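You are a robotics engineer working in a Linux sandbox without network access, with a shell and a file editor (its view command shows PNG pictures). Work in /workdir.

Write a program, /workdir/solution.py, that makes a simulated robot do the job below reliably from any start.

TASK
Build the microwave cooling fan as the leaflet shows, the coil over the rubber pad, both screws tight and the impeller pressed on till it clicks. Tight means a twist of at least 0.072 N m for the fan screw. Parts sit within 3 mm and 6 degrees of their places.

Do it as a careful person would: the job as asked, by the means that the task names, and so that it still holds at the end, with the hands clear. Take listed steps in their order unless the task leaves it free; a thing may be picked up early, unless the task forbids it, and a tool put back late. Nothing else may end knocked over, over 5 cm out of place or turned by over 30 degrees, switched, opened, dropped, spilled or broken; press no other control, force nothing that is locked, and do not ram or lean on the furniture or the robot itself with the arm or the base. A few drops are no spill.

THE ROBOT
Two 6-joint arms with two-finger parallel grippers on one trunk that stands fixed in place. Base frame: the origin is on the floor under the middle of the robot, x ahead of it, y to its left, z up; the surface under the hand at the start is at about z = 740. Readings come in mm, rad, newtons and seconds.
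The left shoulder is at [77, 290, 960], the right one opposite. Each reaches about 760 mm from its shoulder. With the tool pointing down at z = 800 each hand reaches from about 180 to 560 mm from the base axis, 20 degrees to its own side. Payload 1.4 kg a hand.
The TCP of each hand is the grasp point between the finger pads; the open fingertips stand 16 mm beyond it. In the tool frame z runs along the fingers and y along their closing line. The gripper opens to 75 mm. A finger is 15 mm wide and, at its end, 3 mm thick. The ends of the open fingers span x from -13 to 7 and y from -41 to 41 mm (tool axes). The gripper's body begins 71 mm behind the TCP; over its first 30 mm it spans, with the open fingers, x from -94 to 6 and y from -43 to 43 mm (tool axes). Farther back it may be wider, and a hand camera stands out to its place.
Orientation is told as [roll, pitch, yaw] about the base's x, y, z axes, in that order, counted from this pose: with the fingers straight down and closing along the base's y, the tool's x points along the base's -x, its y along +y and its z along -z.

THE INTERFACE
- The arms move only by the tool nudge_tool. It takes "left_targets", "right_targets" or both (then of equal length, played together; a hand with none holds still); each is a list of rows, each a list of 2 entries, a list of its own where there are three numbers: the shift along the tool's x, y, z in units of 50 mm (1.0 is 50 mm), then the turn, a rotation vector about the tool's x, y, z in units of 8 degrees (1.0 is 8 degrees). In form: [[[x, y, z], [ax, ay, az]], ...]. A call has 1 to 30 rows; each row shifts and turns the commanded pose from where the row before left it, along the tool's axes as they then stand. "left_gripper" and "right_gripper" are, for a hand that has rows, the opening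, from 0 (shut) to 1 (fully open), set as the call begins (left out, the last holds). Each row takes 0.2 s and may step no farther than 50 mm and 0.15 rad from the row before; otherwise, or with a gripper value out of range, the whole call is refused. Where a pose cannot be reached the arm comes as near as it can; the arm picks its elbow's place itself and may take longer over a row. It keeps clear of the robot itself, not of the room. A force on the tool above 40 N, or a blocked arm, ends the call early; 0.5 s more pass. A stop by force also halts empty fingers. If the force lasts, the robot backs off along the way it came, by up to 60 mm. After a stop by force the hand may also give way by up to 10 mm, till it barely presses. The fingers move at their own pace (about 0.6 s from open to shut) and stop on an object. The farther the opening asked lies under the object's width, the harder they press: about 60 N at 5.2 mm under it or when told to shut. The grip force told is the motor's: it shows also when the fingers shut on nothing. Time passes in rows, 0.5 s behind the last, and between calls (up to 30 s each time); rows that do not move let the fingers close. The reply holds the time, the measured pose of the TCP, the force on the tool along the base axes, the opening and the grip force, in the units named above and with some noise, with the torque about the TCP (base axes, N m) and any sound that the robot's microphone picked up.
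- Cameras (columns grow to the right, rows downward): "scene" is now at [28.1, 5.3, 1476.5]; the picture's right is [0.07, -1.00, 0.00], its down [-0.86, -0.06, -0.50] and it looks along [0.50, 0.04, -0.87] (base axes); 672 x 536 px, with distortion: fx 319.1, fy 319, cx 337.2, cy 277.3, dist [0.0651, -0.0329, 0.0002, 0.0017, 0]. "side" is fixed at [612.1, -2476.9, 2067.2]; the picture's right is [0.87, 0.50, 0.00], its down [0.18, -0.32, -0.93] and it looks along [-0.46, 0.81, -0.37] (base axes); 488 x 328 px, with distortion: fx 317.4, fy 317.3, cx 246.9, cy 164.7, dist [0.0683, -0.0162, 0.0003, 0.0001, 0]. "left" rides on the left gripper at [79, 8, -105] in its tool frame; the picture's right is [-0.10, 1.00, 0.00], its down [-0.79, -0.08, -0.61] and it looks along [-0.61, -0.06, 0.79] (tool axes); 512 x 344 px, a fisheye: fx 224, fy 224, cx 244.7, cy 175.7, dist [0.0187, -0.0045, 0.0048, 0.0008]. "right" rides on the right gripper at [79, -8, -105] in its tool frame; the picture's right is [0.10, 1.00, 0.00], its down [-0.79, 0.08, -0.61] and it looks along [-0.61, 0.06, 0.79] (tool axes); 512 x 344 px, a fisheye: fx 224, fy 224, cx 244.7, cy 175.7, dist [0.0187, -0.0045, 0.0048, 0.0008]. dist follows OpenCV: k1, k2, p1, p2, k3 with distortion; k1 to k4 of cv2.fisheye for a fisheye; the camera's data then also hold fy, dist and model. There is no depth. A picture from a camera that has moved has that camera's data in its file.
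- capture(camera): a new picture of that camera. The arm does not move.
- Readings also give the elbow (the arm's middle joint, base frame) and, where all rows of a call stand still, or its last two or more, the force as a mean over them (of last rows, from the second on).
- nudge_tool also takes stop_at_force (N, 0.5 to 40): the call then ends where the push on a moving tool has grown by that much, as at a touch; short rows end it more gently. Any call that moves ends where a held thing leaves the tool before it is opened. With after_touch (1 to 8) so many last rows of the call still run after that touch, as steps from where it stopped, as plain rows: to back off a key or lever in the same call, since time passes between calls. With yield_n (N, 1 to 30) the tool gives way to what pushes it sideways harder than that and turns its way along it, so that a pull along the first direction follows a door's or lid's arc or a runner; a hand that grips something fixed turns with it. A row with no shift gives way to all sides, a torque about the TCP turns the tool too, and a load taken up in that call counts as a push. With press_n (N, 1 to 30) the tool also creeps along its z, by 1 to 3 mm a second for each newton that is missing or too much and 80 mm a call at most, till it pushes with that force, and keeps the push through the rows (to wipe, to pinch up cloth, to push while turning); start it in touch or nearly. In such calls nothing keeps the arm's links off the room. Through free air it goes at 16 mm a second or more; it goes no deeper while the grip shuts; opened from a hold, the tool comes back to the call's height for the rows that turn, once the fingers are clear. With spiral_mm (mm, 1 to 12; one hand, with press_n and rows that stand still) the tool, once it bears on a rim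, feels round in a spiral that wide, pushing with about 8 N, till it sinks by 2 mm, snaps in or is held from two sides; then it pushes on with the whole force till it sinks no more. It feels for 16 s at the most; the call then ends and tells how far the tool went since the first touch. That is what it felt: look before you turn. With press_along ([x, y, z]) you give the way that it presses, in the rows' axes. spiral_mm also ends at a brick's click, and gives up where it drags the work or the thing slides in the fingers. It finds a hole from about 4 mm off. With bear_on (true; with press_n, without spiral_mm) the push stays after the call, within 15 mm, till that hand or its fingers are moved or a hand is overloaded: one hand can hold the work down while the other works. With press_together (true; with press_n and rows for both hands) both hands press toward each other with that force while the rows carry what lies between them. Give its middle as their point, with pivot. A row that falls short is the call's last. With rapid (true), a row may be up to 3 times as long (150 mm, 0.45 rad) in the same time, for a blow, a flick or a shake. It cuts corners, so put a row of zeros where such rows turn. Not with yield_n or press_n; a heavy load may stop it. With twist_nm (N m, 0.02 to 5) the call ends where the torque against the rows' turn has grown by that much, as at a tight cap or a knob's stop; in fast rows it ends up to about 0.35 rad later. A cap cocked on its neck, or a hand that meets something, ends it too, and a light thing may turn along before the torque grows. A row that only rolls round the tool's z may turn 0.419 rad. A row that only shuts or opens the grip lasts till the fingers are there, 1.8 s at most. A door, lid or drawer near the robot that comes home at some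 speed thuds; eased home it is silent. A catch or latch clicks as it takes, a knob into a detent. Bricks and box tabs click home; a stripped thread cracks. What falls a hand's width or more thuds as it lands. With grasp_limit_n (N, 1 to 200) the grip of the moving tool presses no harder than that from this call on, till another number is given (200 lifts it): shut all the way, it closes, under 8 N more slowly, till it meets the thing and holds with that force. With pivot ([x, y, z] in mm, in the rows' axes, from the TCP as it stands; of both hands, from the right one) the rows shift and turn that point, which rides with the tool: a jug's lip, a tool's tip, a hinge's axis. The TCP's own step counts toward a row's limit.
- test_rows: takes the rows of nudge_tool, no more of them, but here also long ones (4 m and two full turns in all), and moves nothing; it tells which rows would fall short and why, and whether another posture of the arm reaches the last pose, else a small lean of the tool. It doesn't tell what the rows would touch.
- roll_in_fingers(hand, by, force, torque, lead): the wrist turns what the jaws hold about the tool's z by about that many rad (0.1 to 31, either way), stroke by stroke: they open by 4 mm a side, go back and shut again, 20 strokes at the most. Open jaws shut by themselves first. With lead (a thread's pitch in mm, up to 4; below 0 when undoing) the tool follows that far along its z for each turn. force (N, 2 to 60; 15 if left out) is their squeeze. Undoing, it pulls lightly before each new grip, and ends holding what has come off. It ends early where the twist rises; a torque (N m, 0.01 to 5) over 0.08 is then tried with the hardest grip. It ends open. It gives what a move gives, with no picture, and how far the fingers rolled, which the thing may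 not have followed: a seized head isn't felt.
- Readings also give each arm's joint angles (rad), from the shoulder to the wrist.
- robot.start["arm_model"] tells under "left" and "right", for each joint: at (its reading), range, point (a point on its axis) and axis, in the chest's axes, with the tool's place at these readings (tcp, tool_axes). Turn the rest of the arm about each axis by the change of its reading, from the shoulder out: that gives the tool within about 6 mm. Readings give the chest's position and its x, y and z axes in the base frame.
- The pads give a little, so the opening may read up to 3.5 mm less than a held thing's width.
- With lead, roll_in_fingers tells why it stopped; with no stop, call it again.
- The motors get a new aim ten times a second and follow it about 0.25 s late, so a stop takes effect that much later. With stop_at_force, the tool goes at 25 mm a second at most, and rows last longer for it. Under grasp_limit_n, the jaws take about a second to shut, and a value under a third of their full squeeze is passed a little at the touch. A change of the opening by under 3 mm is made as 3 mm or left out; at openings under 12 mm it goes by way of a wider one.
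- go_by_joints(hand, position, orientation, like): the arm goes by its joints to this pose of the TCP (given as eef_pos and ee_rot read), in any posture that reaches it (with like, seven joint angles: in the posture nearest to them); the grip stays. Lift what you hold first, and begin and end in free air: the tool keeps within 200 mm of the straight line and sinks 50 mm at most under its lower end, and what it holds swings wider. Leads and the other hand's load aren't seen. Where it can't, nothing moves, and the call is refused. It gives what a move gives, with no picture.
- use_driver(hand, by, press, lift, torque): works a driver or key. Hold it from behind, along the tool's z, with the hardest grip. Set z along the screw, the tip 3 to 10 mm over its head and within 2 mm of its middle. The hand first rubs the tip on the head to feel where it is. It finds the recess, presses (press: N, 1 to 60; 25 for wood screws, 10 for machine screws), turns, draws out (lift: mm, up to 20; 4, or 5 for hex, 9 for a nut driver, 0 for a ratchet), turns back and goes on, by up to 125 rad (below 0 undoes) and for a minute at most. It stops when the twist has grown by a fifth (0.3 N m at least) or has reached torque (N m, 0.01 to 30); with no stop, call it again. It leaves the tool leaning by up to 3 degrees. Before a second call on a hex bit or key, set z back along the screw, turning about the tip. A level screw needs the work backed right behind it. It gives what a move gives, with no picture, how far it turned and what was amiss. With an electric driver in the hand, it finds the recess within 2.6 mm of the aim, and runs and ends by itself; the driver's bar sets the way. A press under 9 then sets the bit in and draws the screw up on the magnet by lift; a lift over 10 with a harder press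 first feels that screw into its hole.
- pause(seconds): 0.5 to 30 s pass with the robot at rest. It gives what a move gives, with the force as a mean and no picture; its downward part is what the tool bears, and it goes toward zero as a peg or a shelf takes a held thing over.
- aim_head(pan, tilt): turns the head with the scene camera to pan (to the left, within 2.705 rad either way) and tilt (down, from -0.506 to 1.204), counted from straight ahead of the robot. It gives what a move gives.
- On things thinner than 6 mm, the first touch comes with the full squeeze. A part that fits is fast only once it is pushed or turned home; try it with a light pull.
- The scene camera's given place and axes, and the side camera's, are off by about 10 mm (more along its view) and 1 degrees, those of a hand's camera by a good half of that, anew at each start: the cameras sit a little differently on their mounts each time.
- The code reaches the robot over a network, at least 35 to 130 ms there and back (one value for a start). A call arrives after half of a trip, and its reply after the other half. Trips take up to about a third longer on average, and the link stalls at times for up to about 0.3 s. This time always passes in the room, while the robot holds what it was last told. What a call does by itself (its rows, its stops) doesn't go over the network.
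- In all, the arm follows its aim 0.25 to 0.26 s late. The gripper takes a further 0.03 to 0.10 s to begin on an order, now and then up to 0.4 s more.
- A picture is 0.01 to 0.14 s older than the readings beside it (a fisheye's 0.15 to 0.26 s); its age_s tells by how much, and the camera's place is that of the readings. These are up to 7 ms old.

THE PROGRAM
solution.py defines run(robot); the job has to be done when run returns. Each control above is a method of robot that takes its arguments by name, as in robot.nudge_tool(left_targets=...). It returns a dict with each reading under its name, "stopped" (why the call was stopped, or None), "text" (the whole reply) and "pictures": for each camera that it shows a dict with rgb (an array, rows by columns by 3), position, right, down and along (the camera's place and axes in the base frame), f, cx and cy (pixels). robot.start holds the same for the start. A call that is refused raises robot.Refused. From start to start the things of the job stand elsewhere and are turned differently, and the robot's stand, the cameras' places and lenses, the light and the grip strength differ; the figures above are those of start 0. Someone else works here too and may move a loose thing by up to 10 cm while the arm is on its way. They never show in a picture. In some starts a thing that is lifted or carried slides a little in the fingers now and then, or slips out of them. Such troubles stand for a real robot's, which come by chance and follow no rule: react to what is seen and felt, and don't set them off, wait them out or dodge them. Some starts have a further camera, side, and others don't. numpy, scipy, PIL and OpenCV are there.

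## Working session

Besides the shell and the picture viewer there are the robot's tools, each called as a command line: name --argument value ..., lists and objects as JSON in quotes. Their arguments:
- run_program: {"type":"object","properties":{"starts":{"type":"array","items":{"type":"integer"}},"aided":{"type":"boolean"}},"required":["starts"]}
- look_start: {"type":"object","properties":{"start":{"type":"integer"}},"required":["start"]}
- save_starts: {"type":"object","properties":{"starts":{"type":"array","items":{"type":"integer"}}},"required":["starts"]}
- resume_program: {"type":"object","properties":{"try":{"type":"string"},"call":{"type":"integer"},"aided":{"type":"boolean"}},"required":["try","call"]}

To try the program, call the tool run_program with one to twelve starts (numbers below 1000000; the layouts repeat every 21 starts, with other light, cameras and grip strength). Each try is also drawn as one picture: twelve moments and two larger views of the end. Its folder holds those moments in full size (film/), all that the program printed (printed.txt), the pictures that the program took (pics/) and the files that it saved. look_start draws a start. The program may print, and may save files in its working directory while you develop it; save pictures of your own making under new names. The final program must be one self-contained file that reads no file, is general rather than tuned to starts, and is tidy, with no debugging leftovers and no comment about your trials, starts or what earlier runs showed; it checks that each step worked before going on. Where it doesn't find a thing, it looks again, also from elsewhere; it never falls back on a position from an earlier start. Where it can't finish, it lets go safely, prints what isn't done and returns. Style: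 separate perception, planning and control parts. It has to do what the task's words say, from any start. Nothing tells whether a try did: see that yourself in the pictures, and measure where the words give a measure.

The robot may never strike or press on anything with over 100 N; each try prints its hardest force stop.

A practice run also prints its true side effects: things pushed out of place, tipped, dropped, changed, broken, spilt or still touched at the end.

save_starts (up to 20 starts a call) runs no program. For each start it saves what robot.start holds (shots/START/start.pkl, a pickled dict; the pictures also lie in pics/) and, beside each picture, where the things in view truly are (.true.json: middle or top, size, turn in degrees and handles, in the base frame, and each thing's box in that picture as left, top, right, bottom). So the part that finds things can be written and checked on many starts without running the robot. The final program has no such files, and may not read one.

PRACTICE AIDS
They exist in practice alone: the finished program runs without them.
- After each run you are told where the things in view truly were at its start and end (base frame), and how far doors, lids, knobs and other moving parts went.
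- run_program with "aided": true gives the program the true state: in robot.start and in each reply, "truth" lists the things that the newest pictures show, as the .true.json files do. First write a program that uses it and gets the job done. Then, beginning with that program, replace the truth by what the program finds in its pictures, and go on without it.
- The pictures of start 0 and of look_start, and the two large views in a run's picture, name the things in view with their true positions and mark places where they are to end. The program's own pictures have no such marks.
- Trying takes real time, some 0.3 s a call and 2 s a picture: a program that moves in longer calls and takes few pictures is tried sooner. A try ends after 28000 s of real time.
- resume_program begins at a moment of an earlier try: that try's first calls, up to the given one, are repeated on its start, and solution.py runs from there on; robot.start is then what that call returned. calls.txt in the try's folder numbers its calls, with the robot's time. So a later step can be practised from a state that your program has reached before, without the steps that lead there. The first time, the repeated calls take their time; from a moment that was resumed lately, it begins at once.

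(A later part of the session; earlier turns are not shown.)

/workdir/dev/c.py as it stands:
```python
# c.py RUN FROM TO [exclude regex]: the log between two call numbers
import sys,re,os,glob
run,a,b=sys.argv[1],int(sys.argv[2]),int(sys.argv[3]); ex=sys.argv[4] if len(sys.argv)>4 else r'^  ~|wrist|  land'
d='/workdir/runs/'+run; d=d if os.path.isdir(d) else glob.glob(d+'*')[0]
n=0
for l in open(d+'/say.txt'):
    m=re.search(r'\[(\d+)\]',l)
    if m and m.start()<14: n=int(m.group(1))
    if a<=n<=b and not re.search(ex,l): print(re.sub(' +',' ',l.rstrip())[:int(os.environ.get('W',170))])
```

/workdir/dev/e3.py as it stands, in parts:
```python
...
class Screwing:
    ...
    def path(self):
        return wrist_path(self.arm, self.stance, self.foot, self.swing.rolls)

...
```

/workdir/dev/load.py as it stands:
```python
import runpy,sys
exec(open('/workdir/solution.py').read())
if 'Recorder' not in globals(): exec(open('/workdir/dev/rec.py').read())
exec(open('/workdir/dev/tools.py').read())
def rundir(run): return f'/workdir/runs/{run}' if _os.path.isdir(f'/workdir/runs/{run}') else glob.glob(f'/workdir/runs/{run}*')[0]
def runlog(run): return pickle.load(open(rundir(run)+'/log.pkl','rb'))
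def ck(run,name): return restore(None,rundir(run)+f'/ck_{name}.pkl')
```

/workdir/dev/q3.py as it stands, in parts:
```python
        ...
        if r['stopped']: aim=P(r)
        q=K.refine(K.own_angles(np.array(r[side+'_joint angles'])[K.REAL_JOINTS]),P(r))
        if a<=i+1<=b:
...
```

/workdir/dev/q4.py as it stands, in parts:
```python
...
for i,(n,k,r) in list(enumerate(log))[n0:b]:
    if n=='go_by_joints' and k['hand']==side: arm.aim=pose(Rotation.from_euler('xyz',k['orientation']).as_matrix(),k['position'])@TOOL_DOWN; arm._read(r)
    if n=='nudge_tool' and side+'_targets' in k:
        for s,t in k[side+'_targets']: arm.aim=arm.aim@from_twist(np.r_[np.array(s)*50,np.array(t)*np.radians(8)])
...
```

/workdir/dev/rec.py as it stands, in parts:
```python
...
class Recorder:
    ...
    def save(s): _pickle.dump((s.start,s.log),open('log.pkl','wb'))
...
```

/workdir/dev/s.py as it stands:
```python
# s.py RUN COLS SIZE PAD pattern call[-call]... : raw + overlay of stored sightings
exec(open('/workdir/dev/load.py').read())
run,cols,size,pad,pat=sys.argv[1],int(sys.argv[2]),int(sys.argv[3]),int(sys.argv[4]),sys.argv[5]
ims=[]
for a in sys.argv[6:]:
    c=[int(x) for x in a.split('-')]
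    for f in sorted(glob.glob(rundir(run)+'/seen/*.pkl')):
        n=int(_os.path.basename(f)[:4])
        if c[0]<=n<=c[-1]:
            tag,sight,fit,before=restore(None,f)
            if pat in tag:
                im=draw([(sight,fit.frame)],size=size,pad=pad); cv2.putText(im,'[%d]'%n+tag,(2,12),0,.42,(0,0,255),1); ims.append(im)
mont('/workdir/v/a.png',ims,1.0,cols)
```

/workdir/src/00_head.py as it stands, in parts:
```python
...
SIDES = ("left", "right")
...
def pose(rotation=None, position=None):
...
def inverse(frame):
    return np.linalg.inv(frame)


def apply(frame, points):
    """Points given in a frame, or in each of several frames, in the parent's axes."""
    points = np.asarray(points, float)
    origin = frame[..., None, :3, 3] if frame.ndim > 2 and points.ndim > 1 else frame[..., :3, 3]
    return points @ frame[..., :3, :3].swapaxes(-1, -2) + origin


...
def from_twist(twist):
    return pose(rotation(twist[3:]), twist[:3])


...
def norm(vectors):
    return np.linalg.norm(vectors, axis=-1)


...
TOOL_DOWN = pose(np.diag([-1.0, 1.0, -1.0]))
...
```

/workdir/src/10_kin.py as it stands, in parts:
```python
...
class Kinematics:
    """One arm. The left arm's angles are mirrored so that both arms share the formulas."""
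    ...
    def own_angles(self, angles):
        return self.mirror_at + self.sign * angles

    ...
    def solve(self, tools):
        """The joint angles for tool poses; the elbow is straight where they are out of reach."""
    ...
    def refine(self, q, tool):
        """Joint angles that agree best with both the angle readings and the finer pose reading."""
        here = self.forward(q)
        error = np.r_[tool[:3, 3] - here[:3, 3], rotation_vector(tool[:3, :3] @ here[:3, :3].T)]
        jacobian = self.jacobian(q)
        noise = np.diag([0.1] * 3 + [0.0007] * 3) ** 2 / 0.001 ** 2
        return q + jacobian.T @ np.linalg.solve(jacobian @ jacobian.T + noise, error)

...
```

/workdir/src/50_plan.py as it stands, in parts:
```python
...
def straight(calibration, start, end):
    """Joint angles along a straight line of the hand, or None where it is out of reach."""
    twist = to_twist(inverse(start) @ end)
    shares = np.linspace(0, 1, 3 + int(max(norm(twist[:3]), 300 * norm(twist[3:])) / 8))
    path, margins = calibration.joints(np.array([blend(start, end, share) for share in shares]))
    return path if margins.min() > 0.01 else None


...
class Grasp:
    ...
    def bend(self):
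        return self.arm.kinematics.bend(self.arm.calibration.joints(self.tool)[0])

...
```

```bash
cd /workdir; cat > dev/q5.py <<'E'
# q5.py RUN...: how far the camera's read place at a capture lies from the reply before it
exec(open('/workdir/dev/load.py').read())
import json
for run in sys.argv[1:]:
    st,log=runlog(run); last={}; out=[]
    def P(r,side): return pose(Rotation.from_euler('xyz',r[side+'_ee_rot']).as_matrix(),r[side+'_eef_pos'])@TOOL_DOWN
    mount={s:apply(inverse(P(st,s)),st['pictures'][s]['position']) for s in SIDES}; K={s:Kinematics(s,st) for s in SIDES}
    files=sorted(f for f in glob.glob(rundir(run)+'/pics/*.json') if 'true' not in f and not _os.path.basename(f).startswith('000'))
    caps=[i for i,(n,k,r) in enumerate(log) if n=='capture']
    if len(files)!=len(caps): print(run,len(files),len(caps)); 
    for i,f in zip(caps,files):
        s=log[i][1]['camera']; r=[r for n,k,r in log[:i] if n!='capture'][-1]
        d=np.array(json.load(open(f))['position'])-apply(P(r,s),mount[s]); out.append((i+1,norm(d),K[s].bend(K[s].solve(P(r,s))),d))
    D=np.array([o[1] for o in out]); print(run,'n',len(D),'pct',np.percentile(D,[50,90,97]).round(2),[(o[0],round(o[1],1),round(o[2],2)) for o in out if o[1]>1.2][:14])
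E
python dev/q5.py 026_start233 026_start249 026_start251 026_start252 026_start257 026_start258 | sed 's/np.float64//g' | cut -c1-420
```

```text
026_start233 n 248 pct [154.99 295.69 404.41] [(55, (2.0), (0.97)), (58, (1.9), (1.03)), (60, (1.3), (0.68)), (66, (1.7), (1.07)), (70, (2.0), (1.25)), (72, (1.7), (1.26)), (75, (1.6), (1.26)), (78, (1.7), (1.26)), (81, (60.8), (1.26)), (86, (91.2), (0.89)), (88, (15.0), (0.91)), (94, (91.7), (0.9)), (97, (80.1), (0.92)), (102, (47.1), (0.91))]
026_start249 n 231 pct [0.65 1.12 1.37] [(46, (1.4), (0.64)), (61, (1.4), (1.86)), (67, (1.4), (1.18)), (284, (1.3), (1.6)), (439, (1.5), (1.82)), (480, (1.3), (1.57)), (486, (1.2), (1.63)), (488, (1.4), (1.61)), (631, (1.3), (0.98)), (636, (1.4), (0.99)), (682, (1.2), (1.61)), (698, (1.3), (1.59)), (719, (1.4), (0.87)), (735, (1.4), (0.73))]
026_start251 n 182 pct [118.95 262.47 284.55] [(44, (1.6), (0.5)), (50, (1.6), (1.06)), (58, (2.1), (0.91)), (60, (1.2), (1.19)), (68, (1.9), (1.11)), (81, (107.8), (0.57)), (83, (14.3), (0.62)), (88, (86.7), (0.6)), (90, (67.6), (0.7)), (94, (85.6), (0.55)), (97, (215.0), (1.63)), (99, (240.3), (1.64)), (102, (216.7), (1.64)), (106, (143.8), (0.78))]
026_start252 n 220 pct [1.15 1.83 1.94] [(55, (1.7), (0.97)), (58, (1.9), (0.99)), (68, (1.4), (1.22)), (80, (1.5), (1.8)), (82, (1.8), (1.81)), (85, (1.8), (1.81)), (88, (1.5), (1.81)), (91, (1.9), (1.81)), (95, (1.4), (0.78)), (97, (1.4), (0.81)), (101, (1.7), (0.81)), (103, (1.5), (0.89)), (107, (1.7), (0.76)), (142, (1.3), (1.81))]
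026_start257 n 195 pct [1.04 1.6  1.79] [(43, (1.6), (0.83)), (51, (1.7), (0.57)), (56, (1.3), (1.34)), (59, (1.7), (1.3)), (69, (1.5), (1.18)), (72, (1.5), (0.68)), (74, (1.6), (0.7)), (76, (1.5), (0.69)), (80, (1.3), (1.6)), (82, (1.4), (1.61)), (86, (1.3), (1.67)), (95, (1.2), (0.5)), (115, (1.4), (1.04)), (121, (1.5), (1.06))]
026_start258 n 226 pct [133.77 283.86 324.07] [(41, (1.6), (0.75)), (56, (1.5), (1.11)), (62, (1.5), (0.45)), (68, (1.6), (1.17)), (83, (166.5), (0.78)), (88, (166.6), (0.83)), (92, (7.4), (0.83)), (96, (134.5), (0.72)), (100, (139.6), (0.72)), (104, (138.6), (0.72)), (106, (157.6), (0.85)), (110, (81.2), (0.71)), (112, (215.7), (0.55)), (114, (208.2), (0.56))]
```

```bash
cd /workdir; sed -i "s/not _os.path.basename(f).startswith('000'))/not _os.path.basename(f).startswith('000')); files.sort(key=lambda f:int(_os.path.basename(f).split('_')[0]))/; s/if o\[1\]>1.2\]/if o[1]>2.3]/" dev/q5.py; python dev/q5.py 026_start233 026_start251 026_start258 026_start268| sed 's/np.float64//g' | cut -c1-420; rm -f v/a.png; python dev/s.py 026_start233 3 420 70 grommet 186-192
```

```text
026_start233 n 248 pct [1.03 1.59 1.91] []
026_start251 n 182 pct [0.89 1.68 1.96] [(305, (2.3), (0.65))]
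026_start258 n 226 pct [0.88 1.85 2.18] [(514, (2.3), (0.77)), (552, (2.5), (0.82)), (558, (2.3), (0.81))]
026_start268 n 188 pct [0.79 1.43 1.61] []
```

View /workdir/v/a.png

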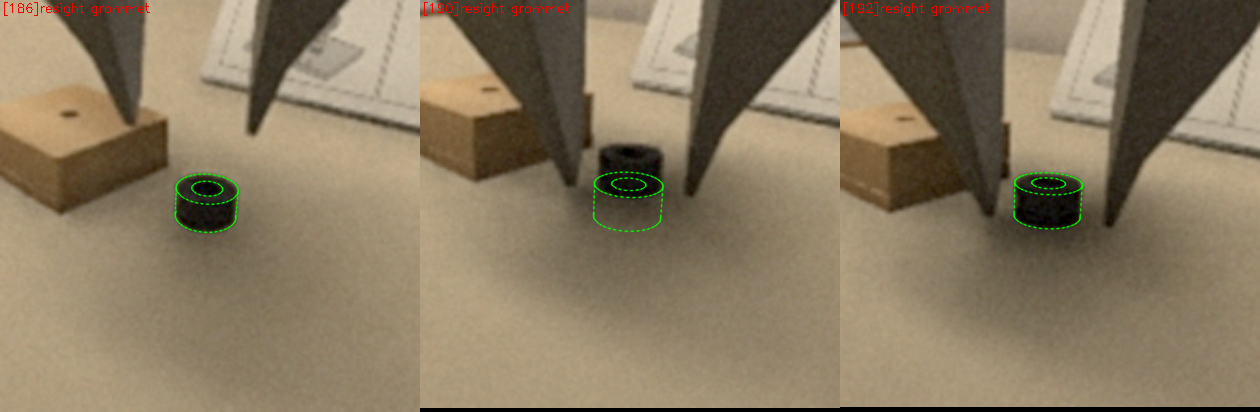

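```bash
cd /workdir; cat > dev/q6.py <<'E'
exec(open('/workdir/dev/load.py').read())
D=[]
for run in sorted(glob.glob('/workdir/runs/026_*')):
    st,log=runlog(_os.path.basename(run))
    for side in SIDES:
        K=Kinematics(side,st)
        def P(r): return pose(Rotation.from_euler('xyz',r[side+'_ee_rot']).as_matrix(),r[side+'_eef_pos'])@TOOL_DOWN
        aim=P(st); q0=K.solve(aim); ok=True; c0=q0
        for i,(n,k,r) in enumerate(log):
            rows=[]
            if n=='go_by_joints' and k['hand']==side: aim=pose(Rotation.from_euler('xyz',k['orientation']).as_matrix(),k['position'])@TOOL_DOWN; ok=True
            if n=='nudge_tool' and side+'_targets' in k:
                for s,t in k[side+'_targets']:
                    aim=aim@from_twist(np.r_[np.array(s)*50,np.array(t)*np.radians(8)]); rows.append(aim)
                rows=K.solve(np.array(rows))
                if r['stopped']: aim=P(r); ok=False
                if 'out of reach' in r['text']: ok=False
                q=K.refine(K.own_angles(np.array(r[side+'_joint angles'])[K.REAL_JOINTS]),P(r))
                if ok: D.append((int(run[-3:]),i+1,len(rows),bool(k.get('rapid')),K.bend(rows[-1]),*(rows[-1]-q),*(q-q0),*(rows[-1]-c0),np.abs(rows-q0).max(), K.bend(rows).min()))
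                q0=q; c0=rows[-1]
D=np.array(D); np.save('/workdir/v/D.npy',D)
import matplotlib; matplotlib.use('Agg'); import matplotlib.pyplot as plt
fig,ax=plt.subplots(2,2,figsize=(12,8))
free=(np.abs(D[:,6])<0.022)
for a,m,t in zip(ax.ravel(),[free&(D[:,3]==0)&(D[:,2]==1),free&(D[:,3]==0)&(D[:,2]>1)&(D[:,23]<0.15),free&(D[:,3]==0)&(D[:,23]>0.15),free&(D[:,3]==1)],['1 row (moved J3)','small','large','rapid']):
    a.plot(D[m,4],D[m,13 if t[0]=='1' else 7]*1e3,'.',ms=3); a.set_title(t); a.set_xlim(0,1.6); a.set_ylim(-60,60); a.grid()
plt.tight_layout(); plt.savefig('/workdir/v/a.png',dpi=80)
E
rm -f v/a.png; python dev/q6.py 2>&1 | tail -3
```

```text
    import matplotlib; matplotlib.use('Agg'); import matplotlib.pyplot as plt
    ^^^^^^^^^^^^^^^^^
ModuleNotFoundError: No module named 'matplotlib'
```

View /workdir/v/a.png

```text
The path /workdir/v/a.png does not exist. Please provide a valid path.
```

```bash
cd /workdir; cat > dev/q7.py <<'E'
import numpy as np
D=np.load('/workdir/v/D.npy')
free=(np.abs(D[:,6])<0.022)
for m,t,c in zip([(D[:,3]==0)&(D[:,2]==1),free&(D[:,3]==0)&(D[:,2]>1)&(D[:,23]<0.15),free&(D[:,3]==0)&(D[:,23]>0.15),free&(D[:,3]==1)],['1 row (moved J3)','small: lead J3','large','rapid'],[13,7,7,7]):
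    print(t)
    for a,b in zip([0,.3,.4,.45,.5,.55,.6,.65,.7,.8,1.0],[.3,.4,.45,.5,.55,.6,.65,.7,.8,1.0,2.5]):
        v=D[m&(D[:,4]>a)&(D[:,4]<=b),c]*1e3
        if len(v): print('  %.2f-%.2f n%4d'%(a,b,len(v)),np.percentile(v,[0,5,25,50,75,95,100]).round())
E
python dev/q7.py
```

```text
1 row (moved J3)
  0.00-0.30 n  14 [-27. -24.  -9.  -0.  11.  67.  81.]
  0.30-0.40 n   3 [-9. -6.  4. 16. 18. 20. 20.]
  0.40-0.45 n   9 [-7. -6. -3. -2.  3.  4.  5.]
  0.45-0.50 n  24 [-11.  -4.   0.   1.   2.   4.  10.]
  0.50-0.55 n   6 [-10.  -8.  -3.  -1.   0.   3.   4.]
  0.55-0.60 n  18 [-17.  -6.  -2.  -1.   0.   2.   3.]
  0.60-0.65 n  21 [-5. -4. -2. -0.  2.  3.  3.]
  0.65-0.70 n  38 [-5. -3. -2. -0.  0.  1.  2.]
  0.70-0.80 n  67 [-15.  -3.  -1.  -0.   0.   1.   3.]
  0.80-1.00 n 108 [-6. -2. -1. -0.  0.  2.  4.]
  1.00-2.50 n 304 [-10.  -3.  -1.  -0.   0.   1.   5.]
small: lead J3
  0.00-0.30 n  57 [-46. -30.  -5.   6.  20.  68. 110.]
  0.30-0.40 n  66 [-47. -27. -14.  -3.  14.  35.  66.]
  0.40-0.45 n  70 [-31. -23. -11.   6.  16.  24.  38.]
  0.45-0.50 n 113 [-38. -22. -13.  -3.  11.  26.  59.]
  0.50-0.55 n  73 [-38. -27. -11.  -2.  11.  27.  44.]
  0.55-0.60 n 103 [-39. -24.  -7.   2.  11.  21.  28.]
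  0.60-0.65 n 175 [-36. -22.  -9.   1.   8.  21.  33.]
  0.65-0.70 n 182 [-48. -26. -15.   0.  10.  18.  27.]
  0.70-0.80 n 551 [-41. -25. -10.   0.   9.  15.  34.]
  0.80-1.00 n 573 [-42. -21.  -8.  -2.   4.  13.  31.]
  1.00-2.50 n1030 [-32. -16.  -7.  -1.   4.  13.  22.]
large
  0.30-0.40 n   1 [-14. -14. -14. -14. -14. -14. -14.]
  0.40-0.45 n   5 [-26. -22.  -6.  -2.  -0.   7.   8.]
  0.45-0.50 n   9 [-36. -24.  -5.  -1.  16.  20.  22.]
  0.50-0.55 n  11 [-39. -27. -13.  -1.   6.  17.  22.]
  0.55-0.60 n  33 [-28. -20.  -6.   0.  15.  32.  38.]
  0.60-0.65 n  46 [-44. -29. -17.  -8.   4.  17.  25.]
  0.65-0.70 n  59 [-38. -21. -11.  -2.   7.  20.  25.]
  0.70-0.80 n 131 [-33. -20.  -8.  -2.   7.  16.  23.]
  0.80-1.00 n 197 [-40. -23. -13.  -3.   4.  18.  26.]
  1.00-2.50 n 669 [-35. -15.  -6.  -2.   3.  13.  26.]
rapid
  0.00-0.30 n  45 [-62. -44. -13.   1.  14.  29.  38.]
  0.30-0.40 n  66 [-42. -32.  -8.   2.  15.  31.  57.]
  0.40-0.45 n  58 [-23. -19. -10.  -4.   8.  29.  35.]
  0.45-0.50 n 179 [-26. -23. -16.  -5.   4.  24.  33.]
  0.50-0.55 n  60 [-32. -15.   2.  13.  19.  30.  53.]
  0.55-0.60 n 103 [-18.  -9.  -2.   1.  16.  22.  35.]
  0.60-0.65 n 153 [-22. -19.  -3.   4.  11.  21.  26.]
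  0.65-0.70 n 261 [-30. -25.   5.   8.  11.  14.  22.]
  0.70-0.80 n 294 [-19.  -5.   6.  10.  12.  16.  23.]
  0.80-1.00 n 135 [-19. -14.  -7.   8.  13.  15.  21.]
  1.00-2.50 n 325 [ 2.  3.  5.  6.  9. 13. 17.]
```

```bash
cd /workdir; export W=150; python dev/c.py 026_start249 253 300 'wrist|  land|base q' | cut -c1-150; rm -f v/a.png; python dev/s.py 026_start249 4 310 10 stator 255-260 278-292
```

```text
[253] PLAN stator left cost 4.0 [433.3 129.6 754.61] tilt 0.61 0.60 J6 1.0 -0.5 bend 1.63 0.85 grip 67.3
 ~ [255] resight stator q0.47 n303 d [-1. 3.5 -0.4] [11 41 5] colour 0.46
 ~ [259] resight stator q0.38 n308 d [-0. 2.9 -0.2] [ 8 -1 -15] colour 0.41
 [260] in hand error [-1.32 -1.04 -1.46]
 [261] closed 69.0 52.9 N [ 4.91 13.2 19.61]
[261] TROUBLE the fingers did not get hold of the stator
 truth: base [545.0, 25.0, 776.0] -179.0 0 grommet(23 -3 17 y135 t0) spacer(23 -3 35 y-156 t0) bridge(1 -3 26 y-180 t0) rotor(1 -3 59 y78 t0)
[264] PLAN stator left relay stator cost 4.9 [432.72 135.86 754.43] tilt 0.03 0.03 J6 -0.6 -0.7 bend 1.15 1.19 grip 59
 ~ [266] resight stator q0.68 n315 d [ 1.4 -5.3 -2.4] [-27 0 12] colour 0.45
 ~ [268] resight stator q0.66 n297 d [0.2 0.2 0.1] [ 3 -4 -6] colour 0.49
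 [268] in hand error [-0.62 -0.5 -0.72]
 [269] closed 59.0 52.9 N [-5.69 0. 23.29]
 [270] lifted 59.0 52.7 N
 ~ [272] held stator q0.60 n275 d [ 0.1 -0.1 0. ] [0 7 5] [-5.58 -0.09 23.31]
[276] PLAN stator left cost 4.0 [361.97 17.35 754.61] tilt 0.61 0.60 J6 0.9 -0.5 bend 1.65 0.85 grip 67.3
 ~ [278] resight stator q0.50 n303 d [-1. 2.2 0.5] [12 37 -1] colour 0.39
 ~ [280] resight stator q0.48 n304 d [ 0.2 0.1 -0.9] [ 4 5 -3] colour 0.32
 [281] in hand error [2.48 1.21 2.18]
 ~ [284] resight stator q0.46 n304 d [0.2 0.5 0. ] [-2 1 8] colour 0.32
 [284] in hand error [ 0.26 0.12 -0.62]
 [285] closed 68.3 52.9 N [ 6.43 13.2 20.49]
 [286] lifted 68.3 53.1 N
 ~ [288] held stator q0.44 n296 d [0.1 0. 0.1] [ 0 3 -1] [ 6.54 13.23 20.6 ]
 [288] look: off entry [ 3.3 -0.51 49.19] turn [ -7. -13. 4.] open 68.3
 ~ [290] held stator q0.44 n296 d [-0.1 0.1 -0. ] [ 0 -5 1] [ 6.42 13.3 20.58]
 [290] look: off entry [-0.95 0.34 7.04] turn [-3. 19. -9.] open 68.3
 [293] trim miss 0.31 probe 0.0 dip depth 0.3 [-0.08 -0.21]
 [294] rub depth 0.2 [-0.94 0.99]
 ~ [295] held stator q0.43 n296 d [0. 0. 0.] [-1 1 2] [ 6.43 13.33 20.62]
 [295] look: off entry [-1.12 1.13 -0.65] turn [ 5. -6. 12.] open 68.3
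 ~ [298] held stator q0.47 n297 d [0.1 0. 0.1] [1 5 0] [ 7.01 13.33 19.92]
 [298] look: off entry [-0.46 0.49 2.8 ] turn [ 5. -3. -1.] open 68.3
 [299] trim miss 0.19 probe 0.0 dip depth -0.5 [ 0.02 -0.04]
 [300] rub depth -0.3 [-0.73 0.61]
```

View /workdir/v/a.png

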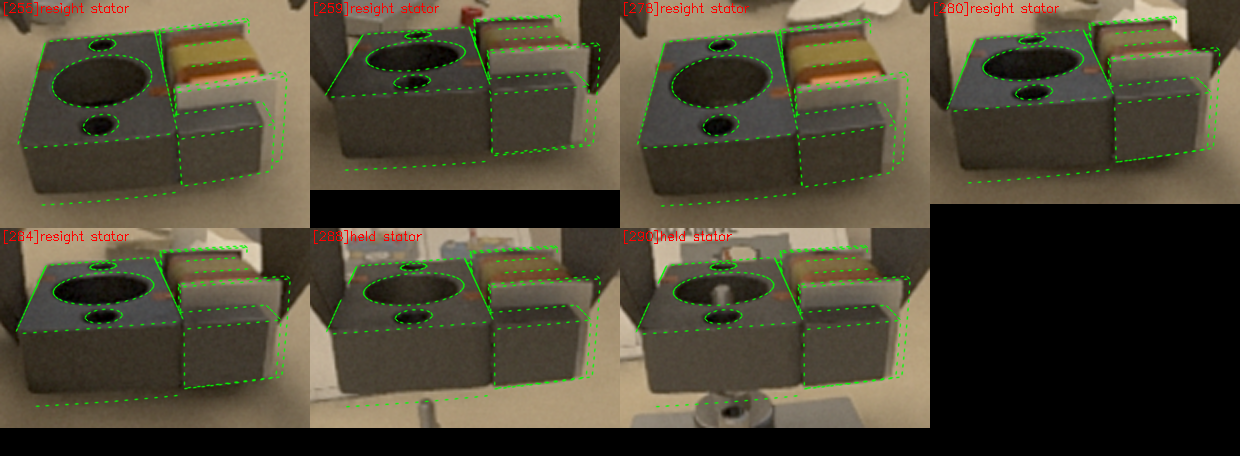

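```bash
cd /workdir; cat src/50_plan.py
```

```text
# ======================================================================
# Planning: free space
# ======================================================================

class Relief:
    """The heights of all that stands on the bench, to keep the hands clear of it."""

    # Grades of clearance: the room (mm) round the fingers and round the hand's casing.
    GRADES = ((1.5, 5.0), (3.0, 8.0), (5.0, 12.0), (8.0, 16.0))
    PENALTY = np.array([np.inf, 3.0, 1.2, 0.3, 0.0])

    def __init__(self, things, clutter, vacated=None):
        self.heights = clutter.copy()
        for thing in things:
            points = apply(thing.frame, thing.part.shape.skin)
            np.maximum.at(self.heights, BENCH.cells(points), points[:, 2].astype(np.float32))
        if vacated is not None:
            footprint = np.zeros(BENCH.size, np.uint8)
            cells = BENCH.cells(apply(vacated.frame, vacated.part.shape.skin))
            footprint[cells] = 1
            self.heights[footprint > 0] = 0

    @lru_cache(maxsize=12)
    def widened(self, room):
        return cv2.dilate(self.heights, BENCH.disc(room + 0.6))

    def clears(self, points, room):
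        return (points[..., 2] > self.widened(room)[BENCH.cells(points)] + room / 4).all(-1)

    def grade(self, tools, opening):
        """From 0, where the hand would hit something, to 4, where it has ample room."""
        fingers, casing = apply(tools, Hand.finger_points(round(opening))), apply(tools, Hand.casing_points())
        above = casing[..., 2].min(-1) - TABLE_Z
        return sum(self.clears(fingers, near) & self.clears(casing, far) & (above > far) for near, far in self.GRADES)


SHOULDER = np.eye(6)[1]
FOLDED = (-0.14, 2.06, 1.12, np.pi / 2, 0.0)


def joint_line(start, end):
    return np.linspace(start, end, 3 + int(np.abs(end - start).max() / 0.05))


def straight(calibration, start, end):
    """Joint angles along a straight line of the hand, or None where it is out of reach."""
    twist = to_twist(inverse(start) @ end)
    shares = np.linspace(0, 1, 3 + int(max(norm(twist[:3]), 300 * norm(twist[3:])) / 8))
    path, margins = calibration.joints(np.array([blend(start, end, share) for share in shares]))
    return path if margins.min() > 0.01 else None


def raised(calibration, tool, height):
    """The pose this much higher: straight up as far as that is in easy reach, and the rest by the shoulder."""
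    shares = np.linspace(1, 0, 9)
    joints, margins = calibration.joints(np.array([moved(tool, share * height * UP) for share in shares]))
    k = np.argmax(margins >= min(margins[-1], 0.07))
    return calibration.tool(joints[k] + SHOULDER * (1 - shares[k]) * height / calibration.kinematics.jacobian(joints[k])[2, 1])


def plan_transit(calibration, relief, start, end, opening, load=None):
    """A way from one posture to another that keeps the hand and its load over everything, or else the highest way."""
    def is_free(path, grade, room):
        tools = calibration.tool(path)
        points = apply(tools, Hand.finger_points(round(opening))[::9] if load is None else load.points)
        return (calibration.kinematics.margin(path).min() > least_margin and relief.grade(tools, opening).min() >= grade
                and relief.clears(points, room).all() and points[..., 2].min() > TABLE_Z + room)

    def ways(detour):
        for first, second in sorted(itertools.product((0.0, 0.08, 0.16, 0.28, 0.45), repeat=2), key=sum):
            stops = [start, start - first * SHOULDER, *detour, end - second * SHOULDER, end]
            up, *across, down = (joint_line(*pair) for pair in zip(stops, stops[1:]))
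            yield up, np.vstack(across), down

    least_margin = min(0.015, *calibration.kinematics.margin(np.array([start, end]))) - 0.008
    folded = [np.r_[np.clip(q[0], -0.9, 0.9), FOLDED] for q in (start, end)]
    for (grade, room), detour in itertools.product(((4, 14.0), (2, 8.0), (1, 2.0)), ([], folded)):
        for up, across, down in ways(detour):
            if is_free(across, grade, room) and (grade == 1 or is_free(np.vstack([up[1:], down[:-1]]), 1, 2.0)):
                return np.vstack([up, across, down])
    say('    NO FREE WAY') #DBG
    return np.vstack(max(ways(folded), key=lambda way: np.minimum(calibration.kinematics.margin(way[1]), 0).sum() * 1e3
                         + calibration.tool(way[1])[:, 2, 3].min()))


def plan_view(arm, target, relief, distance, earlier=()):
    """A posture in which the camera looks at the target, as unlike the earlier postures as may be; or None."""
    tools = (turn(2, HEADINGS)[:, None] @ turn(1, np.arange(-1.0, 0.4, 0.15)) @ TOOL_DOWN).reshape(-1, 4, 4)
    sight = unit(np.array([-0.2, 0.0, 1.0]))
    tools[:, :3, 3] = target - apply(tools, arm.calibration.mount[:3, 3] + distance * sight)
    joints, margins = arm.calibration.joints(tools)
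    costs = 2 + 2 * (tools[:, 2, :3] @ sight) + 0.1 * norm(joints - arm.joints) + 0.03 / np.maximum(margins, 0.01)
    if len(earlier):
        costs -= np.minimum(norm((joints[:, None] - earlier) * (2, 1, 1, 1, 1, 0.5)).min(1), 1.5)
    usable = (margins > 0.08) & (Hand.lowest(tools, Hand.FULL_OPENING) > TABLE_Z + 35)
    if usable.any():
        usable[usable] = relief.grade(moved(tools[usable], -20 * UP), Hand.FULL_OPENING) == 4
    return joints[usable][costs[usable].argmin()] if usable.any() else None


# ======================================================================
# Planning: grasps
# ======================================================================

@dataclass
class Grasp:
    """How a hand takes a thing: the thing's pose in the tool's frame, and how wide the fingers come."""

    arm: object
    thing: Thing
    grip: Grip
    in_hand: np.ndarray
    on_table: bool = False
    askew: float = 0.0
    opening: float = 0.0
    cost: float = 0.0

    @property
    def tool(self):
        return self.thing.frame @ inverse(self.in_hand)

    @property
    def bend(self):
        return self.arm.kinematics.bend(self.arm.calibration.joints(self.tool)[0])

    @property
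    def span(self):
        """How wide the thing is between the open fingers."""
        points = apply(self.in_hand, self.thing.part.shape.skin)
        return 2 * np.abs(points[np.abs(points[:, 0]) < 10, 1]).max() if self.askew else self.grip.width

    @property
    def held(self):
        """The thing's pose in the tool's frame once the fingers are shut."""
        return self.grip.squared(self.in_hand) if self.askew else self.in_hand


@dataclass
class Transfer:
    """A grasp and the pose to which it brings the thing: into its slot, or to a better place on the table.

    A grasp without a grip drags the thing there.
    """

    grasp: Grasp
    goal: np.ndarray
    cost: float
    relay: bool = False


PITCHES = np.r_[-0.8, -0.76, np.arange(-0.7, 0.75, 0.1)]
MOST_TILT = 0.83
PICK_HOVER = 32.0
PLACE_HOVER = 20.0
RELEASE_ROOM = 7.0
DRAG = 45.0
HANDY_SPOT = np.array([340.0, 0.0])


def closing_lines(frame, grip, rough):
    """The ways in which the pads may close."""
    if grip.axis is None:
        lines = np.c_[np.cos(HEADINGS), np.sin(HEADINGS)] @ frame[:3, :2].T
    else:
        lines = frame[:3, grip.axis] * np.array([[1]] if grip.one_way and not rough else [[1], [-1]])
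    return lines[np.abs(lines[:, 2]) < 0.45]


def list_grasps(arm, thing, rough):
    grasps = []
    for grip in thing.part.grips:
        for askew, line in itertools.product(lattice(0.25, grip.swivel * rough)[:, 0], closing_lines(thing.frame, grip, rough)):
            line = apply(turn(2, askew), line)
            down = unit(line * line[2] - UP)
            point = thing.middle if askew else apply(thing.frame, grip.point)
            tools = pose(np.c_[np.cross(line, down), line, down], point) @ turn(1, PITCHES) @ shift(*-Hand.PAD)
            depths = TABLE_Z - Hand.lowest(tools, grip.width)
            grasps += [Grasp(arm, thing, grip, inverse(moved(tool, depth * UP * (depth > -2))) @ thing.frame, depth > -2, askew)
                       for tool, depth in zip(tools, depths)]
    return grasps


def posture_cost(arm, tools, rise, precise=False):
    """What speaks against these poses of the hand, each with the line above it; infinite if out of reach."""
    joints, margins = arm.calibration.joints(tools)
    above, margins_above = arm.calibration.joints(moved(tools, rise * UP))
    margins = np.minimum(margins, margins_above)
    tilt = np.arccos(np.clip(-tools[..., 2, 2], -1, 1))
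    stretch = np.maximum(1 - np.minimum(arm.kinematics.bend(joints), arm.kinematics.bend(above)) / 0.7, 0)
    wrung = np.maximum(np.abs(joints[..., 5]) - 1.6, 0)
    costs = 0.04 / np.maximum(margins, 0.025) + tilt ** 2 + (16 if precise else 4) * stretch ** 2 + 20 * wrung ** 2 + mishap_cost(arm, joints)
    return np.where(margins > 0.025, costs, np.inf), joints


def mishap_cost(arm, joints):
    """Grows for postures like those in which something has gone wrong."""
    return sum(2.5 * np.exp(-norm((joints - mishap) / (0.15, 0.3, 0.5, 0.4, 0.4, 0.6)) ** 2) for mishap in arm.mishaps)


def usable_grasps(arm, thing, relief, rough=False):
    """The grasps that this arm reaches, each with the opening that leaves most room."""
    usable = []
    for (grip, askew), group in itertools.groupby(list_grasps(arm, thing, rough), lambda grasp: (grasp.grip, grasp.askew)):
        grasps = list(group)
        tools = thing.frame @ inverse(np.array([grasp.in_hand for grasp in grasps]))
        costs = posture_cost(arm, tools, PICK_HOVER)[0] + grip.cost + abs(askew)
        near = np.flatnonzero(np.isfinite(costs))
        if len(near):
            openings = np.minimum(grasps[0].span + np.array([22, 15, 10]), Hand.FULL_OPENING)
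            penalties = np.array([Relief.PENALTY[relief.grade(moved(tools[near], 2 * UP), opening)] for opening in openings])
            usable += [replace(grasps[i], opening=openings[each.argmin()], cost=costs[i] + each.min())
                       for i, each in zip(near, penalties.T) if np.isfinite(each.min())]
    return usable


def plan_transfer(grasps, goals, relief, rise, goal_costs=0.0, precise=False):
    """The best pair of a grasp, all being by one arm, and a goal pose of the thing; or None."""
    if not grasps:
        return None
    tools = goals @ inverse(np.array([grasp.held for grasp in grasps]))[:, None]
    costs, joints = posture_cost(grasps[0].arm, tools, rise, precise)
    costs += np.array([grasp.cost for grasp in grasps])[:, None] + goal_costs
    if precise:
        tilts = np.arccos(np.clip(-tools[..., 2, 2], -1, 1))
        steep = np.maximum(tilts - 0.45, 0) * (grasps[0].thing.part is not SCREW)
        costs += np.where(tilts < MOST_TILT, 0.6 * np.cos(joints[..., 5]) ** 2 + 18 * steep ** 2, np.inf)
    widths = np.array([grasp.grip.width for grasp in grasps])
    best = Transfer(None, None, np.inf)
    order = np.argsort(costs, axis=None)[:3000]
    for batch in np.array_split(order, 1 + len(order) // 100):
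        rows, columns = np.unravel_index(batch, costs.shape)
        totals = costs[rows, columns]
        if not totals[0] < best.cost:
            break
        for width in set(widths[rows[np.isfinite(totals)]]):
            same = (widths[rows] == width) & np.isfinite(totals)
            opening = min(width + RELEASE_ROOM, Hand.FULL_OPENING)
            grades = relief.grade(moved(tools[rows[same], columns[same]], 4 * UP), opening)
            totals[same] += Relief.PENALTY[grades] * (0.6 if precise else 1)
        k = totals.argmin()
        if totals[k] < best.cost:
            best = Transfer(grasps[rows[k]], goals[columns[k]], totals[k])
    return best if best.grasp else None


def plan_fitting(grasps, slot, bench, relief):
    """The best way to bring a thing straight into its slot, or None."""
    angles = np.arange(0, 2 * np.pi - 0.01, slot.part.period) if slot.part.keyed else HEADINGS
    rise = bench.top + PLACE_HOVER - slot.seat
    return plan_transfer(grasps, bench.base.frame @ slot.frame @ turn(2, angles), relief, rise, precise=True)


def free_spots(bench, relief, radius, count):
    """Roomy places on the bare table that both arms reach well."""
    centres = BENCH.centres()
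    room = depth_inside(bench.bare & (relief.heights == 0)) - radius
    costs = norm(centres - HANDY_SPOT) / 120 - np.minimum(room, 45) / 15 + 100 * (room < 12)
    spots = []
    for _ in range(count):
        spots.append(centres[np.unravel_index(costs.argmin(), costs.shape)])
        costs[norm(centres - spots[-1]) < 110] = np.inf
    return spots


def lying(part, spot, yaw):
    """A part at rest on the table with its middle over this spot."""
    thing = Thing(part, planar(0, 0, yaw) @ part.rest)
    return Thing(part, moved(thing.frame, np.r_[spot - thing.middle[:2], 0]))


def present_grasp(arm):
    return Grasp(arm, arm.load.at(arm.tool), arm.load.grip, arm.load.in_hand)


def plan_parking(arm, bench):
    """A pose on the bare table for the load of this arm, or else the place from which it was taken."""
    part, relief = arm.load.part, bench.relief()
    spots = free_spots(bench, relief, part.shape.ball[1], 3)
    goals = np.array([lying(part, spot, yaw).frame for spot in spots for yaw in HEADINGS])
    transfer = plan_transfer([present_grasp(arm)], goals, relief, PICK_HOVER)
    return transfer.goal if transfer else arm.load.origin


def plan_relay(grasp_sets, arms, bench, relief, slot):
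    """The best way to set a thing down where it is easier to bring into its slot, or None."""
    part, goals, goal_costs = slot.part, [], []
    is_round = not part.keyed and lean(part.rest) < 1
    for spot in free_spots(bench, relief, part.shape.ball[1], 2):
        for index, yaw in enumerate(HEADINGS):
            thing = lying(part, spot, yaw)
            if index == 0 or not is_round:
                onward = cheapest(plan_fitting(usable_grasps(arm, thing, relief), slot, bench, relief) for arm in arms)
            goals.append(thing.frame)
            goal_costs.append(2 * onward.cost if onward else 24.0)
    best = cheapest(plan_transfer(grasps, np.array(goals), relief, PICK_HOVER, np.array(goal_costs)) for grasps in grasp_sets)
    return best and replace(best, relay=True, cost=0.5 * best.cost + 0.7)


def plan_drag(arm, thing, relief):
    """The best way to pull a small thing nearer with the shut fingers, set down behind it; or None."""
    outward, skin = unit((thing.middle - arm.kinematics.root) * (1, 1, 0)), apply(thing.frame, thing.part.shape.skin)
    pulls = np.linspace(0, DRAG, 4)[:, None] * outward
    if thing.radius > 35 or not relief.clears(skin + UP - pulls[1:, None], 3.0).all():
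        return None
    far_side = ((skin - thing.middle) @ outward).max()
    behind = planar(*(thing.middle + (far_side + 7) * outward)[:2], np.arctan2(outward[1], outward[0]))
    tools = behind @ turn(1, -np.arange(0.4, 1.0, 0.05))[:, None] @ turn(2, HEADINGS) @ TOOL_DOWN @ shift(0, 0, -Hand.TIP)
    tools = tools.reshape(-1, 4, 4)
    tools[:, 2, 3] += TABLE_Z - Hand.lowest(tools, 0)
    joints, margins = arm.calibration.joints(tools)
    grades = np.min([relief.grade(moved(tools, 2 * UP - pull), 0) for pull in pulls], 0)
    costs = 0.1 / np.maximum(margins, 0.015) + tools[:, 2, 2] + Relief.PENALTY[grades] + mishap_cost(arm, joints)
    costs[margins < 0.015] = np.inf
    if np.isfinite(costs.min()):
        grasp = Grasp(arm, thing, None, inverse(tools[costs.argmin()]) @ thing.frame, on_table=True)
        return Transfer(grasp, moved(thing.frame, -pulls[-1]), costs.min(), relay=True)
    return None


def plan_gathering(arms, bench):
    """A drag for a part that is out of easy reach, or will be once the assembly has grown; or None."""
    for thing in bench.loose:
        relief = bench.foreseen(thing.part).relief(thing, lenient=True)
        grasps = (grasp for arm in arms for grasp in usable_grasps(arm, thing, relief, rough=True))
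        if not any(grasp.cost < 4.5 and grasp.bend > 0.55 for grasp in grasps):
            transfer = cheapest(plan_drag(arm, thing, bench.relief(thing, lenient=True)) for arm in arms)
            if transfer:
                return transfer
    return None


def plan_clearing(arms, bench, thing, reach):
    """The best way to move aside a heavier loose part that lies within this reach of a thing, or None."""
    points = apply(thing.frame, thing.part.shape.skin[::5])
    for other in bench.loose:
        if other.part.mass > thing.part.mass and other.part.shape.distance(apply(inverse(other.frame), points)).min() < reach:
            relief, slot = bench.relief(other, lenient=True), next(slot for slot in LEAFLET if slot.part is other.part)
            transfer = plan_relay([usable_grasps(arm, other, relief, rough=True) for arm in arms], arms, bench, relief, slot)
            if transfer:
                return transfer
    return None


def plan_taking(arms, bench, things, slot, detours):
    """The best way to bring one of these things into the slot, or to a better place unless it has had its detours; or None."""
    options = []
    for lenient, relay in itertools.product((False, True), repeat=2):
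        for thing in things:
            relief = bench.relief(thing, lenient)
            sets = [usable_grasps(arm, thing, relief, rough=relay) for arm in arms]
            best = (plan_relay(sets, arms, bench, relief, slot) if relay and any(sets) else
                    cheapest(plan_fitting(grasps, slot, bench, relief) for grasps in sets))
            options.append(best and replace(best, cost=best.cost + lenient + 1.5 * detours * relay))
        if cheapest(options) and cheapest(options).cost < 2.2 + 1.5 * relay + lenient:
            break
    return cheapest(options)


def plan_fetch(arms, bench, slot, detours):
    """The best next move toward filling a slot, or None. What lies on the part is moved off it first."""
    things = [thing for thing in bench.loose if thing.part is slot.part]
    return (cheapest(plan_clearing(arms, bench, thing, 1.0) for thing in things)
            or plan_taking(arms, bench, things, slot, detours)
            or cheapest(plan_drag(arm, thing, bench.relief(thing, lenient=True)) for arm in arms for thing in things)
            or cheapest(plan_clearing(arms, bench, thing, 50.0) for thing in things))


def cheapest(transfers):
    return min(filter(None, transfers), key=lambda transfer: transfer.cost, default=None)


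def least_seen(arm, bench, pictures):
    """The place on this arm's side of the bench where one more picture adds most."""
    centres = BENCH.centres()
    sharpness = np.sqrt(BENCH.fuse(pictures, [picture.clear for picture in pictures], BARE, 1)[1])
    table = (cv2.blur(bench.bare.astype(np.float32), (41, 41)) > 0.4) & (norm(centres - bench.base.middle[:2]) < 440)
    own = table & (centres[..., 1] * np.sign(arm.kinematics.root[1]) > -20)
    gain = cv2.blur(own * np.maximum(1 - sharpness, 0) ** 2, (111, 111))
    gain[~own | (norm(centres - arm.kinematics.root[:2]) > 640)] = 0
    return np.r_[centres[np.unravel_index(gain.argmax(), gain.shape)], TABLE_Z]
```

```bash
cd /workdir; cat src/24_parts.py
```

```text
POST_X = 22.5
MOTOR_Y = -2.7
POST_TOP = 72.0
PLATE_TOP = 12.0
SHANK = 13.0
SCREW_HEAD = 4.6


def base_shape():
    shape = Shape(spacing=4.0).block(list(itertools.product((-69.2, 69.2), (-56.8, 56.8), (0, PLATE_TOP))))
    shape.rectangle((-69.2, 69.2), (-56.8, 56.8), PLATE_TOP, rounding=3)
    shape.rectangle((-35.3, 35.3), (-50.9, -38.6), PLATE_TOP)
    shape.box((-11.7, 11.7), (24.7, 40.0), (PLATE_TOP, 33.3))
    for x in (-POST_X, POST_X):
        shape.cylinder(x, MOTOR_Y, (PLATE_TOP, POST_TOP), 3.95, hole=1.9)
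    return shape


def ring_shape(radius, hole):
    return Shape(1.5).cylinder(0, 0, (0.5, 9.75), radius, hole)


def bridge_shape(hole):
    shape = Shape().block(list(itertools.product((-29.5, 29.5), (-9, 9), (0, 8))))
    for z in (0, 8):
        shape.rectangle((-30.5, 30.5), (-9, 9), z, rounding=5.2)
        for quarter, (x, y) in enumerate(((1, 1), (-1, 1), (-1, -1), (1, -1))):
            shape.circle(25.3 * x, 3.8 * y, z, 5.2, arc=(quarter * np.pi / 2, (quarter + 1) * np.pi / 2))
    return shape.circle(-POST_X, 0, 8, hole).circle(POST_X, 0, 8, hole)


def rotor_shape():
    shape = Shape().circle(0, 0, 81.5, 2.2).circle(0, 0, 41, 12.4)
    for zs, radius in (((0, 13), 3), ((13, 21), 6.3), ((21, 40), 13.4), ((41, 48.5), 6.25), ((48.5, 80.6), 3.05)):
        shape.cylinder(0, 0, zs, radius)
    return shape


def stator_shape():
    shape = Shape(2.5).box((-29.5, 29.5), (-20.5, 18.3), (0, 20), rounding=1).circle(0, 0, 20, 14.6)
    for side in (-1, 1):
        shape.circle(side * POST_X, 0, 20, 4.4)
        shape.box(sorted((side * 19.2, side * 29.5)), (18.3, 42.3), (2, 18))
        shape.box(sorted((side * 16.8, side * 19.2)), (19.3, 48.8), (-4.8, 24.8))
        shape.line((side * 6.3, 25, 24.3), (side * 6.3, 42, 24.3))
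    return shape.block(list(itertools.product((-16.8, 16.8), (21.3, 46.8), (-3, 24))))


def screw_shape():
    return Shape(1.2).cylinder(0, 0, (0, SHANK), 2.2).cylinder(0, 0, (SHANK, SHANK + SCREW_HEAD), 4.3)


def impeller_shape():
    shape = Shape(3.0).cylinder(0, 0, (0, 26), 11.3)
    radii, angles, heights = np.array([(11.3, -0.61, 3.3), (29.4, -0.51, 3.3), (48.1, -0.40, 3.3), (52.2, -0.16, 6.6),
                                       (52.2, 0.21, 11.8), (48.4, 0.45, 15.1), (29.4, 0.40, 15.1), (11.3, 0.35, 15.1)]).T
    for blade in np.arange(5) * 0.4 * np.pi:
        outline = np.c_[radii * np.cos(angles + blade), radii * np.sin(angles + blade), heights]
        shape.line(*outline).block(np.vstack([outline - 1.5 * UP, outline - 2.0 * UP]))
    return shape


@dataclass(frozen=True)
class Grip:
    """Where the pads meet a part. The closing line is its x or y axis (0, 1), or any way across a round part.

    To merely bring the part nearer, a grip may be taken the other way round even if it is for one way only,
    and the line may be askew by the swivel: the part turns as the fingers shut.
    """

    point: tuple
    width: float
    axis: int = None
    cost: float = 0.0
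    swivel: float = 0.0
    one_way: bool = False

    def squared(self, in_hand):
        """The part's pose in the tool's frame once the pads have centred it and squared it up."""
        axes, closing = in_hand[:3, :3], np.array([0.0, 1.0, 0.0])
        across = unit(closing - axes[1, 2] * axes[:, 2]) if self.axis is None else axes[:, self.axis]
        squaring = unit(np.cross(across * np.sign(across[1]), closing)) * np.arccos(min(abs(across[1]), 1))
        point = apply(in_hand, self.point)
        return pose(rotation(squaring), point * (1, 0, 1)) @ shift(*-point) @ in_hand


@dataclass(frozen=True)
class Colour:
    """Ranges of brightness, redness and blueness, counted from the bare table's."""

    brightness: tuple = (-9, 9)
    redness: tuple = (-9, 9)
    blueness: tuple = (-9, 9)


BARE = Colour((-0.45, 0.3), (-0.05, 0.06), (-0.07, 0.055))
STEEL = Colour((-0.5, 9), (-0.18, 0), (0.12, 0.32))
IRON = Colour((-1.4, 0), (-0.18, 0.02), (0.08, 0.35))
GREY = Colour((-1.6, 9), (-0.16, 0.04), (0.04, 0.3))
CREAM = Colour((0.1, 9), (-0.16, 0), (0.05, 0.19))
BLACK = Colour((-9, -0.95), (-0.2, 0.15), (-0.1, 0.4))
BLUE = Colour(blueness=(0.33, 9))
RED = Colour(redness=(0.33, 9), blueness=(-0.15, 9))
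WOOD = Colour((-0.8, 0.4), (0.08, 0.3), (-0.45, -0.1))
YELLOW = Colour(blueness=(-9, -0.3))


@dataclass(frozen=True)
class Patch:
    """A part's colour as seen from above, at which height it shows, and over which range of the part's y."""

    colour: Colour
    height: float
    ys: tuple = (-99, 99)


@dataclass(eq=False)
class Part:
    """A kind of part. Its origin is the middle of its underside, where it meets its guide."""

    name: str
    shape: Shape
    patches: tuple
    grips: tuple = ()
    period: float = 0.0
    mass: float = 0.01
    soft: bool = False
    rest: np.ndarray = field(default_factory=lambda: np.eye(4))

    @property
    def keyed(self):
        """Whether it has to be turned the right way to fit."""
        return self.period >= np.pi


BRIDGE_GRIPS = (Grip((0, 0, 4), 18, axis=1, swivel=1.0), Grip((0, 0, 4), 61, axis=0, cost=0.5))
RING_GRIPS = (Grip((0, 0, 5), 14),)

BASE = Part("base", base_shape(), (Patch(STEEL, PLATE_TOP),), period=2 * np.pi)
GROMMET = Part("grommet", ring_shape(8.9, 4.4), (Patch(BLACK, 6),), (Grip((0, 0, 5), 18),), soft=True)
SPACER = Part("spacer", ring_shape(6.8, 4.55), (Patch(YELLOW, 6),), RING_GRIPS)
COLLAR = Part("collar", ring_shape(6.9, 3.5), (Patch(RED, 6),), RING_GRIPS)
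FLAT_BRIDGE = Part("flat bridge", bridge_shape(4.5).circle(0, 0, 8, 5.6).circle(0, 0, 8, 3.4), (Patch(STEEL, 7),),
                   BRIDGE_GRIPS, np.pi, 0.03)
BLUE_BRIDGE = Part("blue bridge", bridge_shape(2.9).cylinder(0, 0, (8, 12), 7.8, hole=3.2), (Patch(BLUE, 7),),
                   BRIDGE_GRIPS, np.pi, 0.03)
ROTOR = Part("rotor", rotor_shape(), (Patch(GREY, 28), Patch(GREY, 37)), (Grip((0, 0, 60), 6),), mass=0.08)
STATOR = Part("stator", stator_shape(), (Patch(IRON, 20, (-21, 18)), Patch(YELLOW, 27, (23, 45))),
              (Grip((0, 7, 11), 59, axis=0), Grip((0, 13.2, 11), 67.3, axis=1, cost=2.0)), 2 * np.pi, 0.3,
              rest=shift(0, 0, 2.8) @ turn(0, 0.135))
SCREW = Part("screw", screw_shape(), (Patch(GREY, 4),), (Grip((0, 0, 16.5), 8.6, axis=1, swivel=1.5, one_way=True),),
             rest=shift(0, 0, 3.6) @ turn(1, 1.38) @ shift(0, 0, -9))
IMPELLER = Part("impeller", impeller_shape(), (Patch(CREAM, 10),), (Grip((0, 0, 23), 22.6),), 0.4 * np.pi, 0.03)


@dataclass(frozen=True)
class Slot:
    """A part's place: what guides it in, its x on the base, its height where it meets the guide and when home."""

    part: Part
    guide: Part
    x: float
    entry: float
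    seat: float

    @property
    def frame(self):
        return shift(self.x, MOTOR_Y, self.seat)


def on_both_posts(part, guide, entry, seat):
    return [Slot(part, guide, x, entry, seat) for x in (-POST_X, POST_X)]


SHAFT_TOP = 99.3
BRIDGE_TOP = 76.0
SCREW_HOME = 61.6
THREAD_PITCH = 0.8
LEAFLET = [
    *on_both_posts(GROMMET, BASE, POST_TOP, 12),
    Slot(FLAT_BRIDGE, BASE, 0, POST_TOP, 22),
    *on_both_posts(SPACER, BASE, POST_TOP, 30),
    Slot(ROTOR, FLAT_BRIDGE, 0, 30, 17.8),
    Slot(STATOR, BASE, 0, POST_TOP, 39),
    *on_both_posts(SPACER, BASE, POST_TOP, 58),
    Slot(BLUE_BRIDGE, ROTOR, 0, SHAFT_TOP, 68),
    *on_both_posts(SCREW, BLUE_BRIDGE, BRIDGE_TOP, 66),
    Slot(COLLAR, ROTOR, 0, SHAFT_TOP, 80),
    Slot(IMPELLER, ROTOR, 0, SHAFT_TOP, 90),
]


@dataclass(eq=False)
class Thing:
    """One part, where it is thought to be."""

    part: Part
    frame: np.ndarray

    @property
    def middle(self):
        return apply(self.frame, self.part.shape.ball[0])

    @property
    def radius(self):
        return self.part.shape.ball[1]

    @property
    def upright(self):
        """A frame in the thing, at its middle, with the axes of the room."""
        return pose(self.frame[:3, :3].T, self.part.shape.ball[0])

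    def swung(self, angles):
        """Twists of the thing about the vertical through its middle."""
        return self.upright @ turn(2, angles) @ inverse(self.upright)
```

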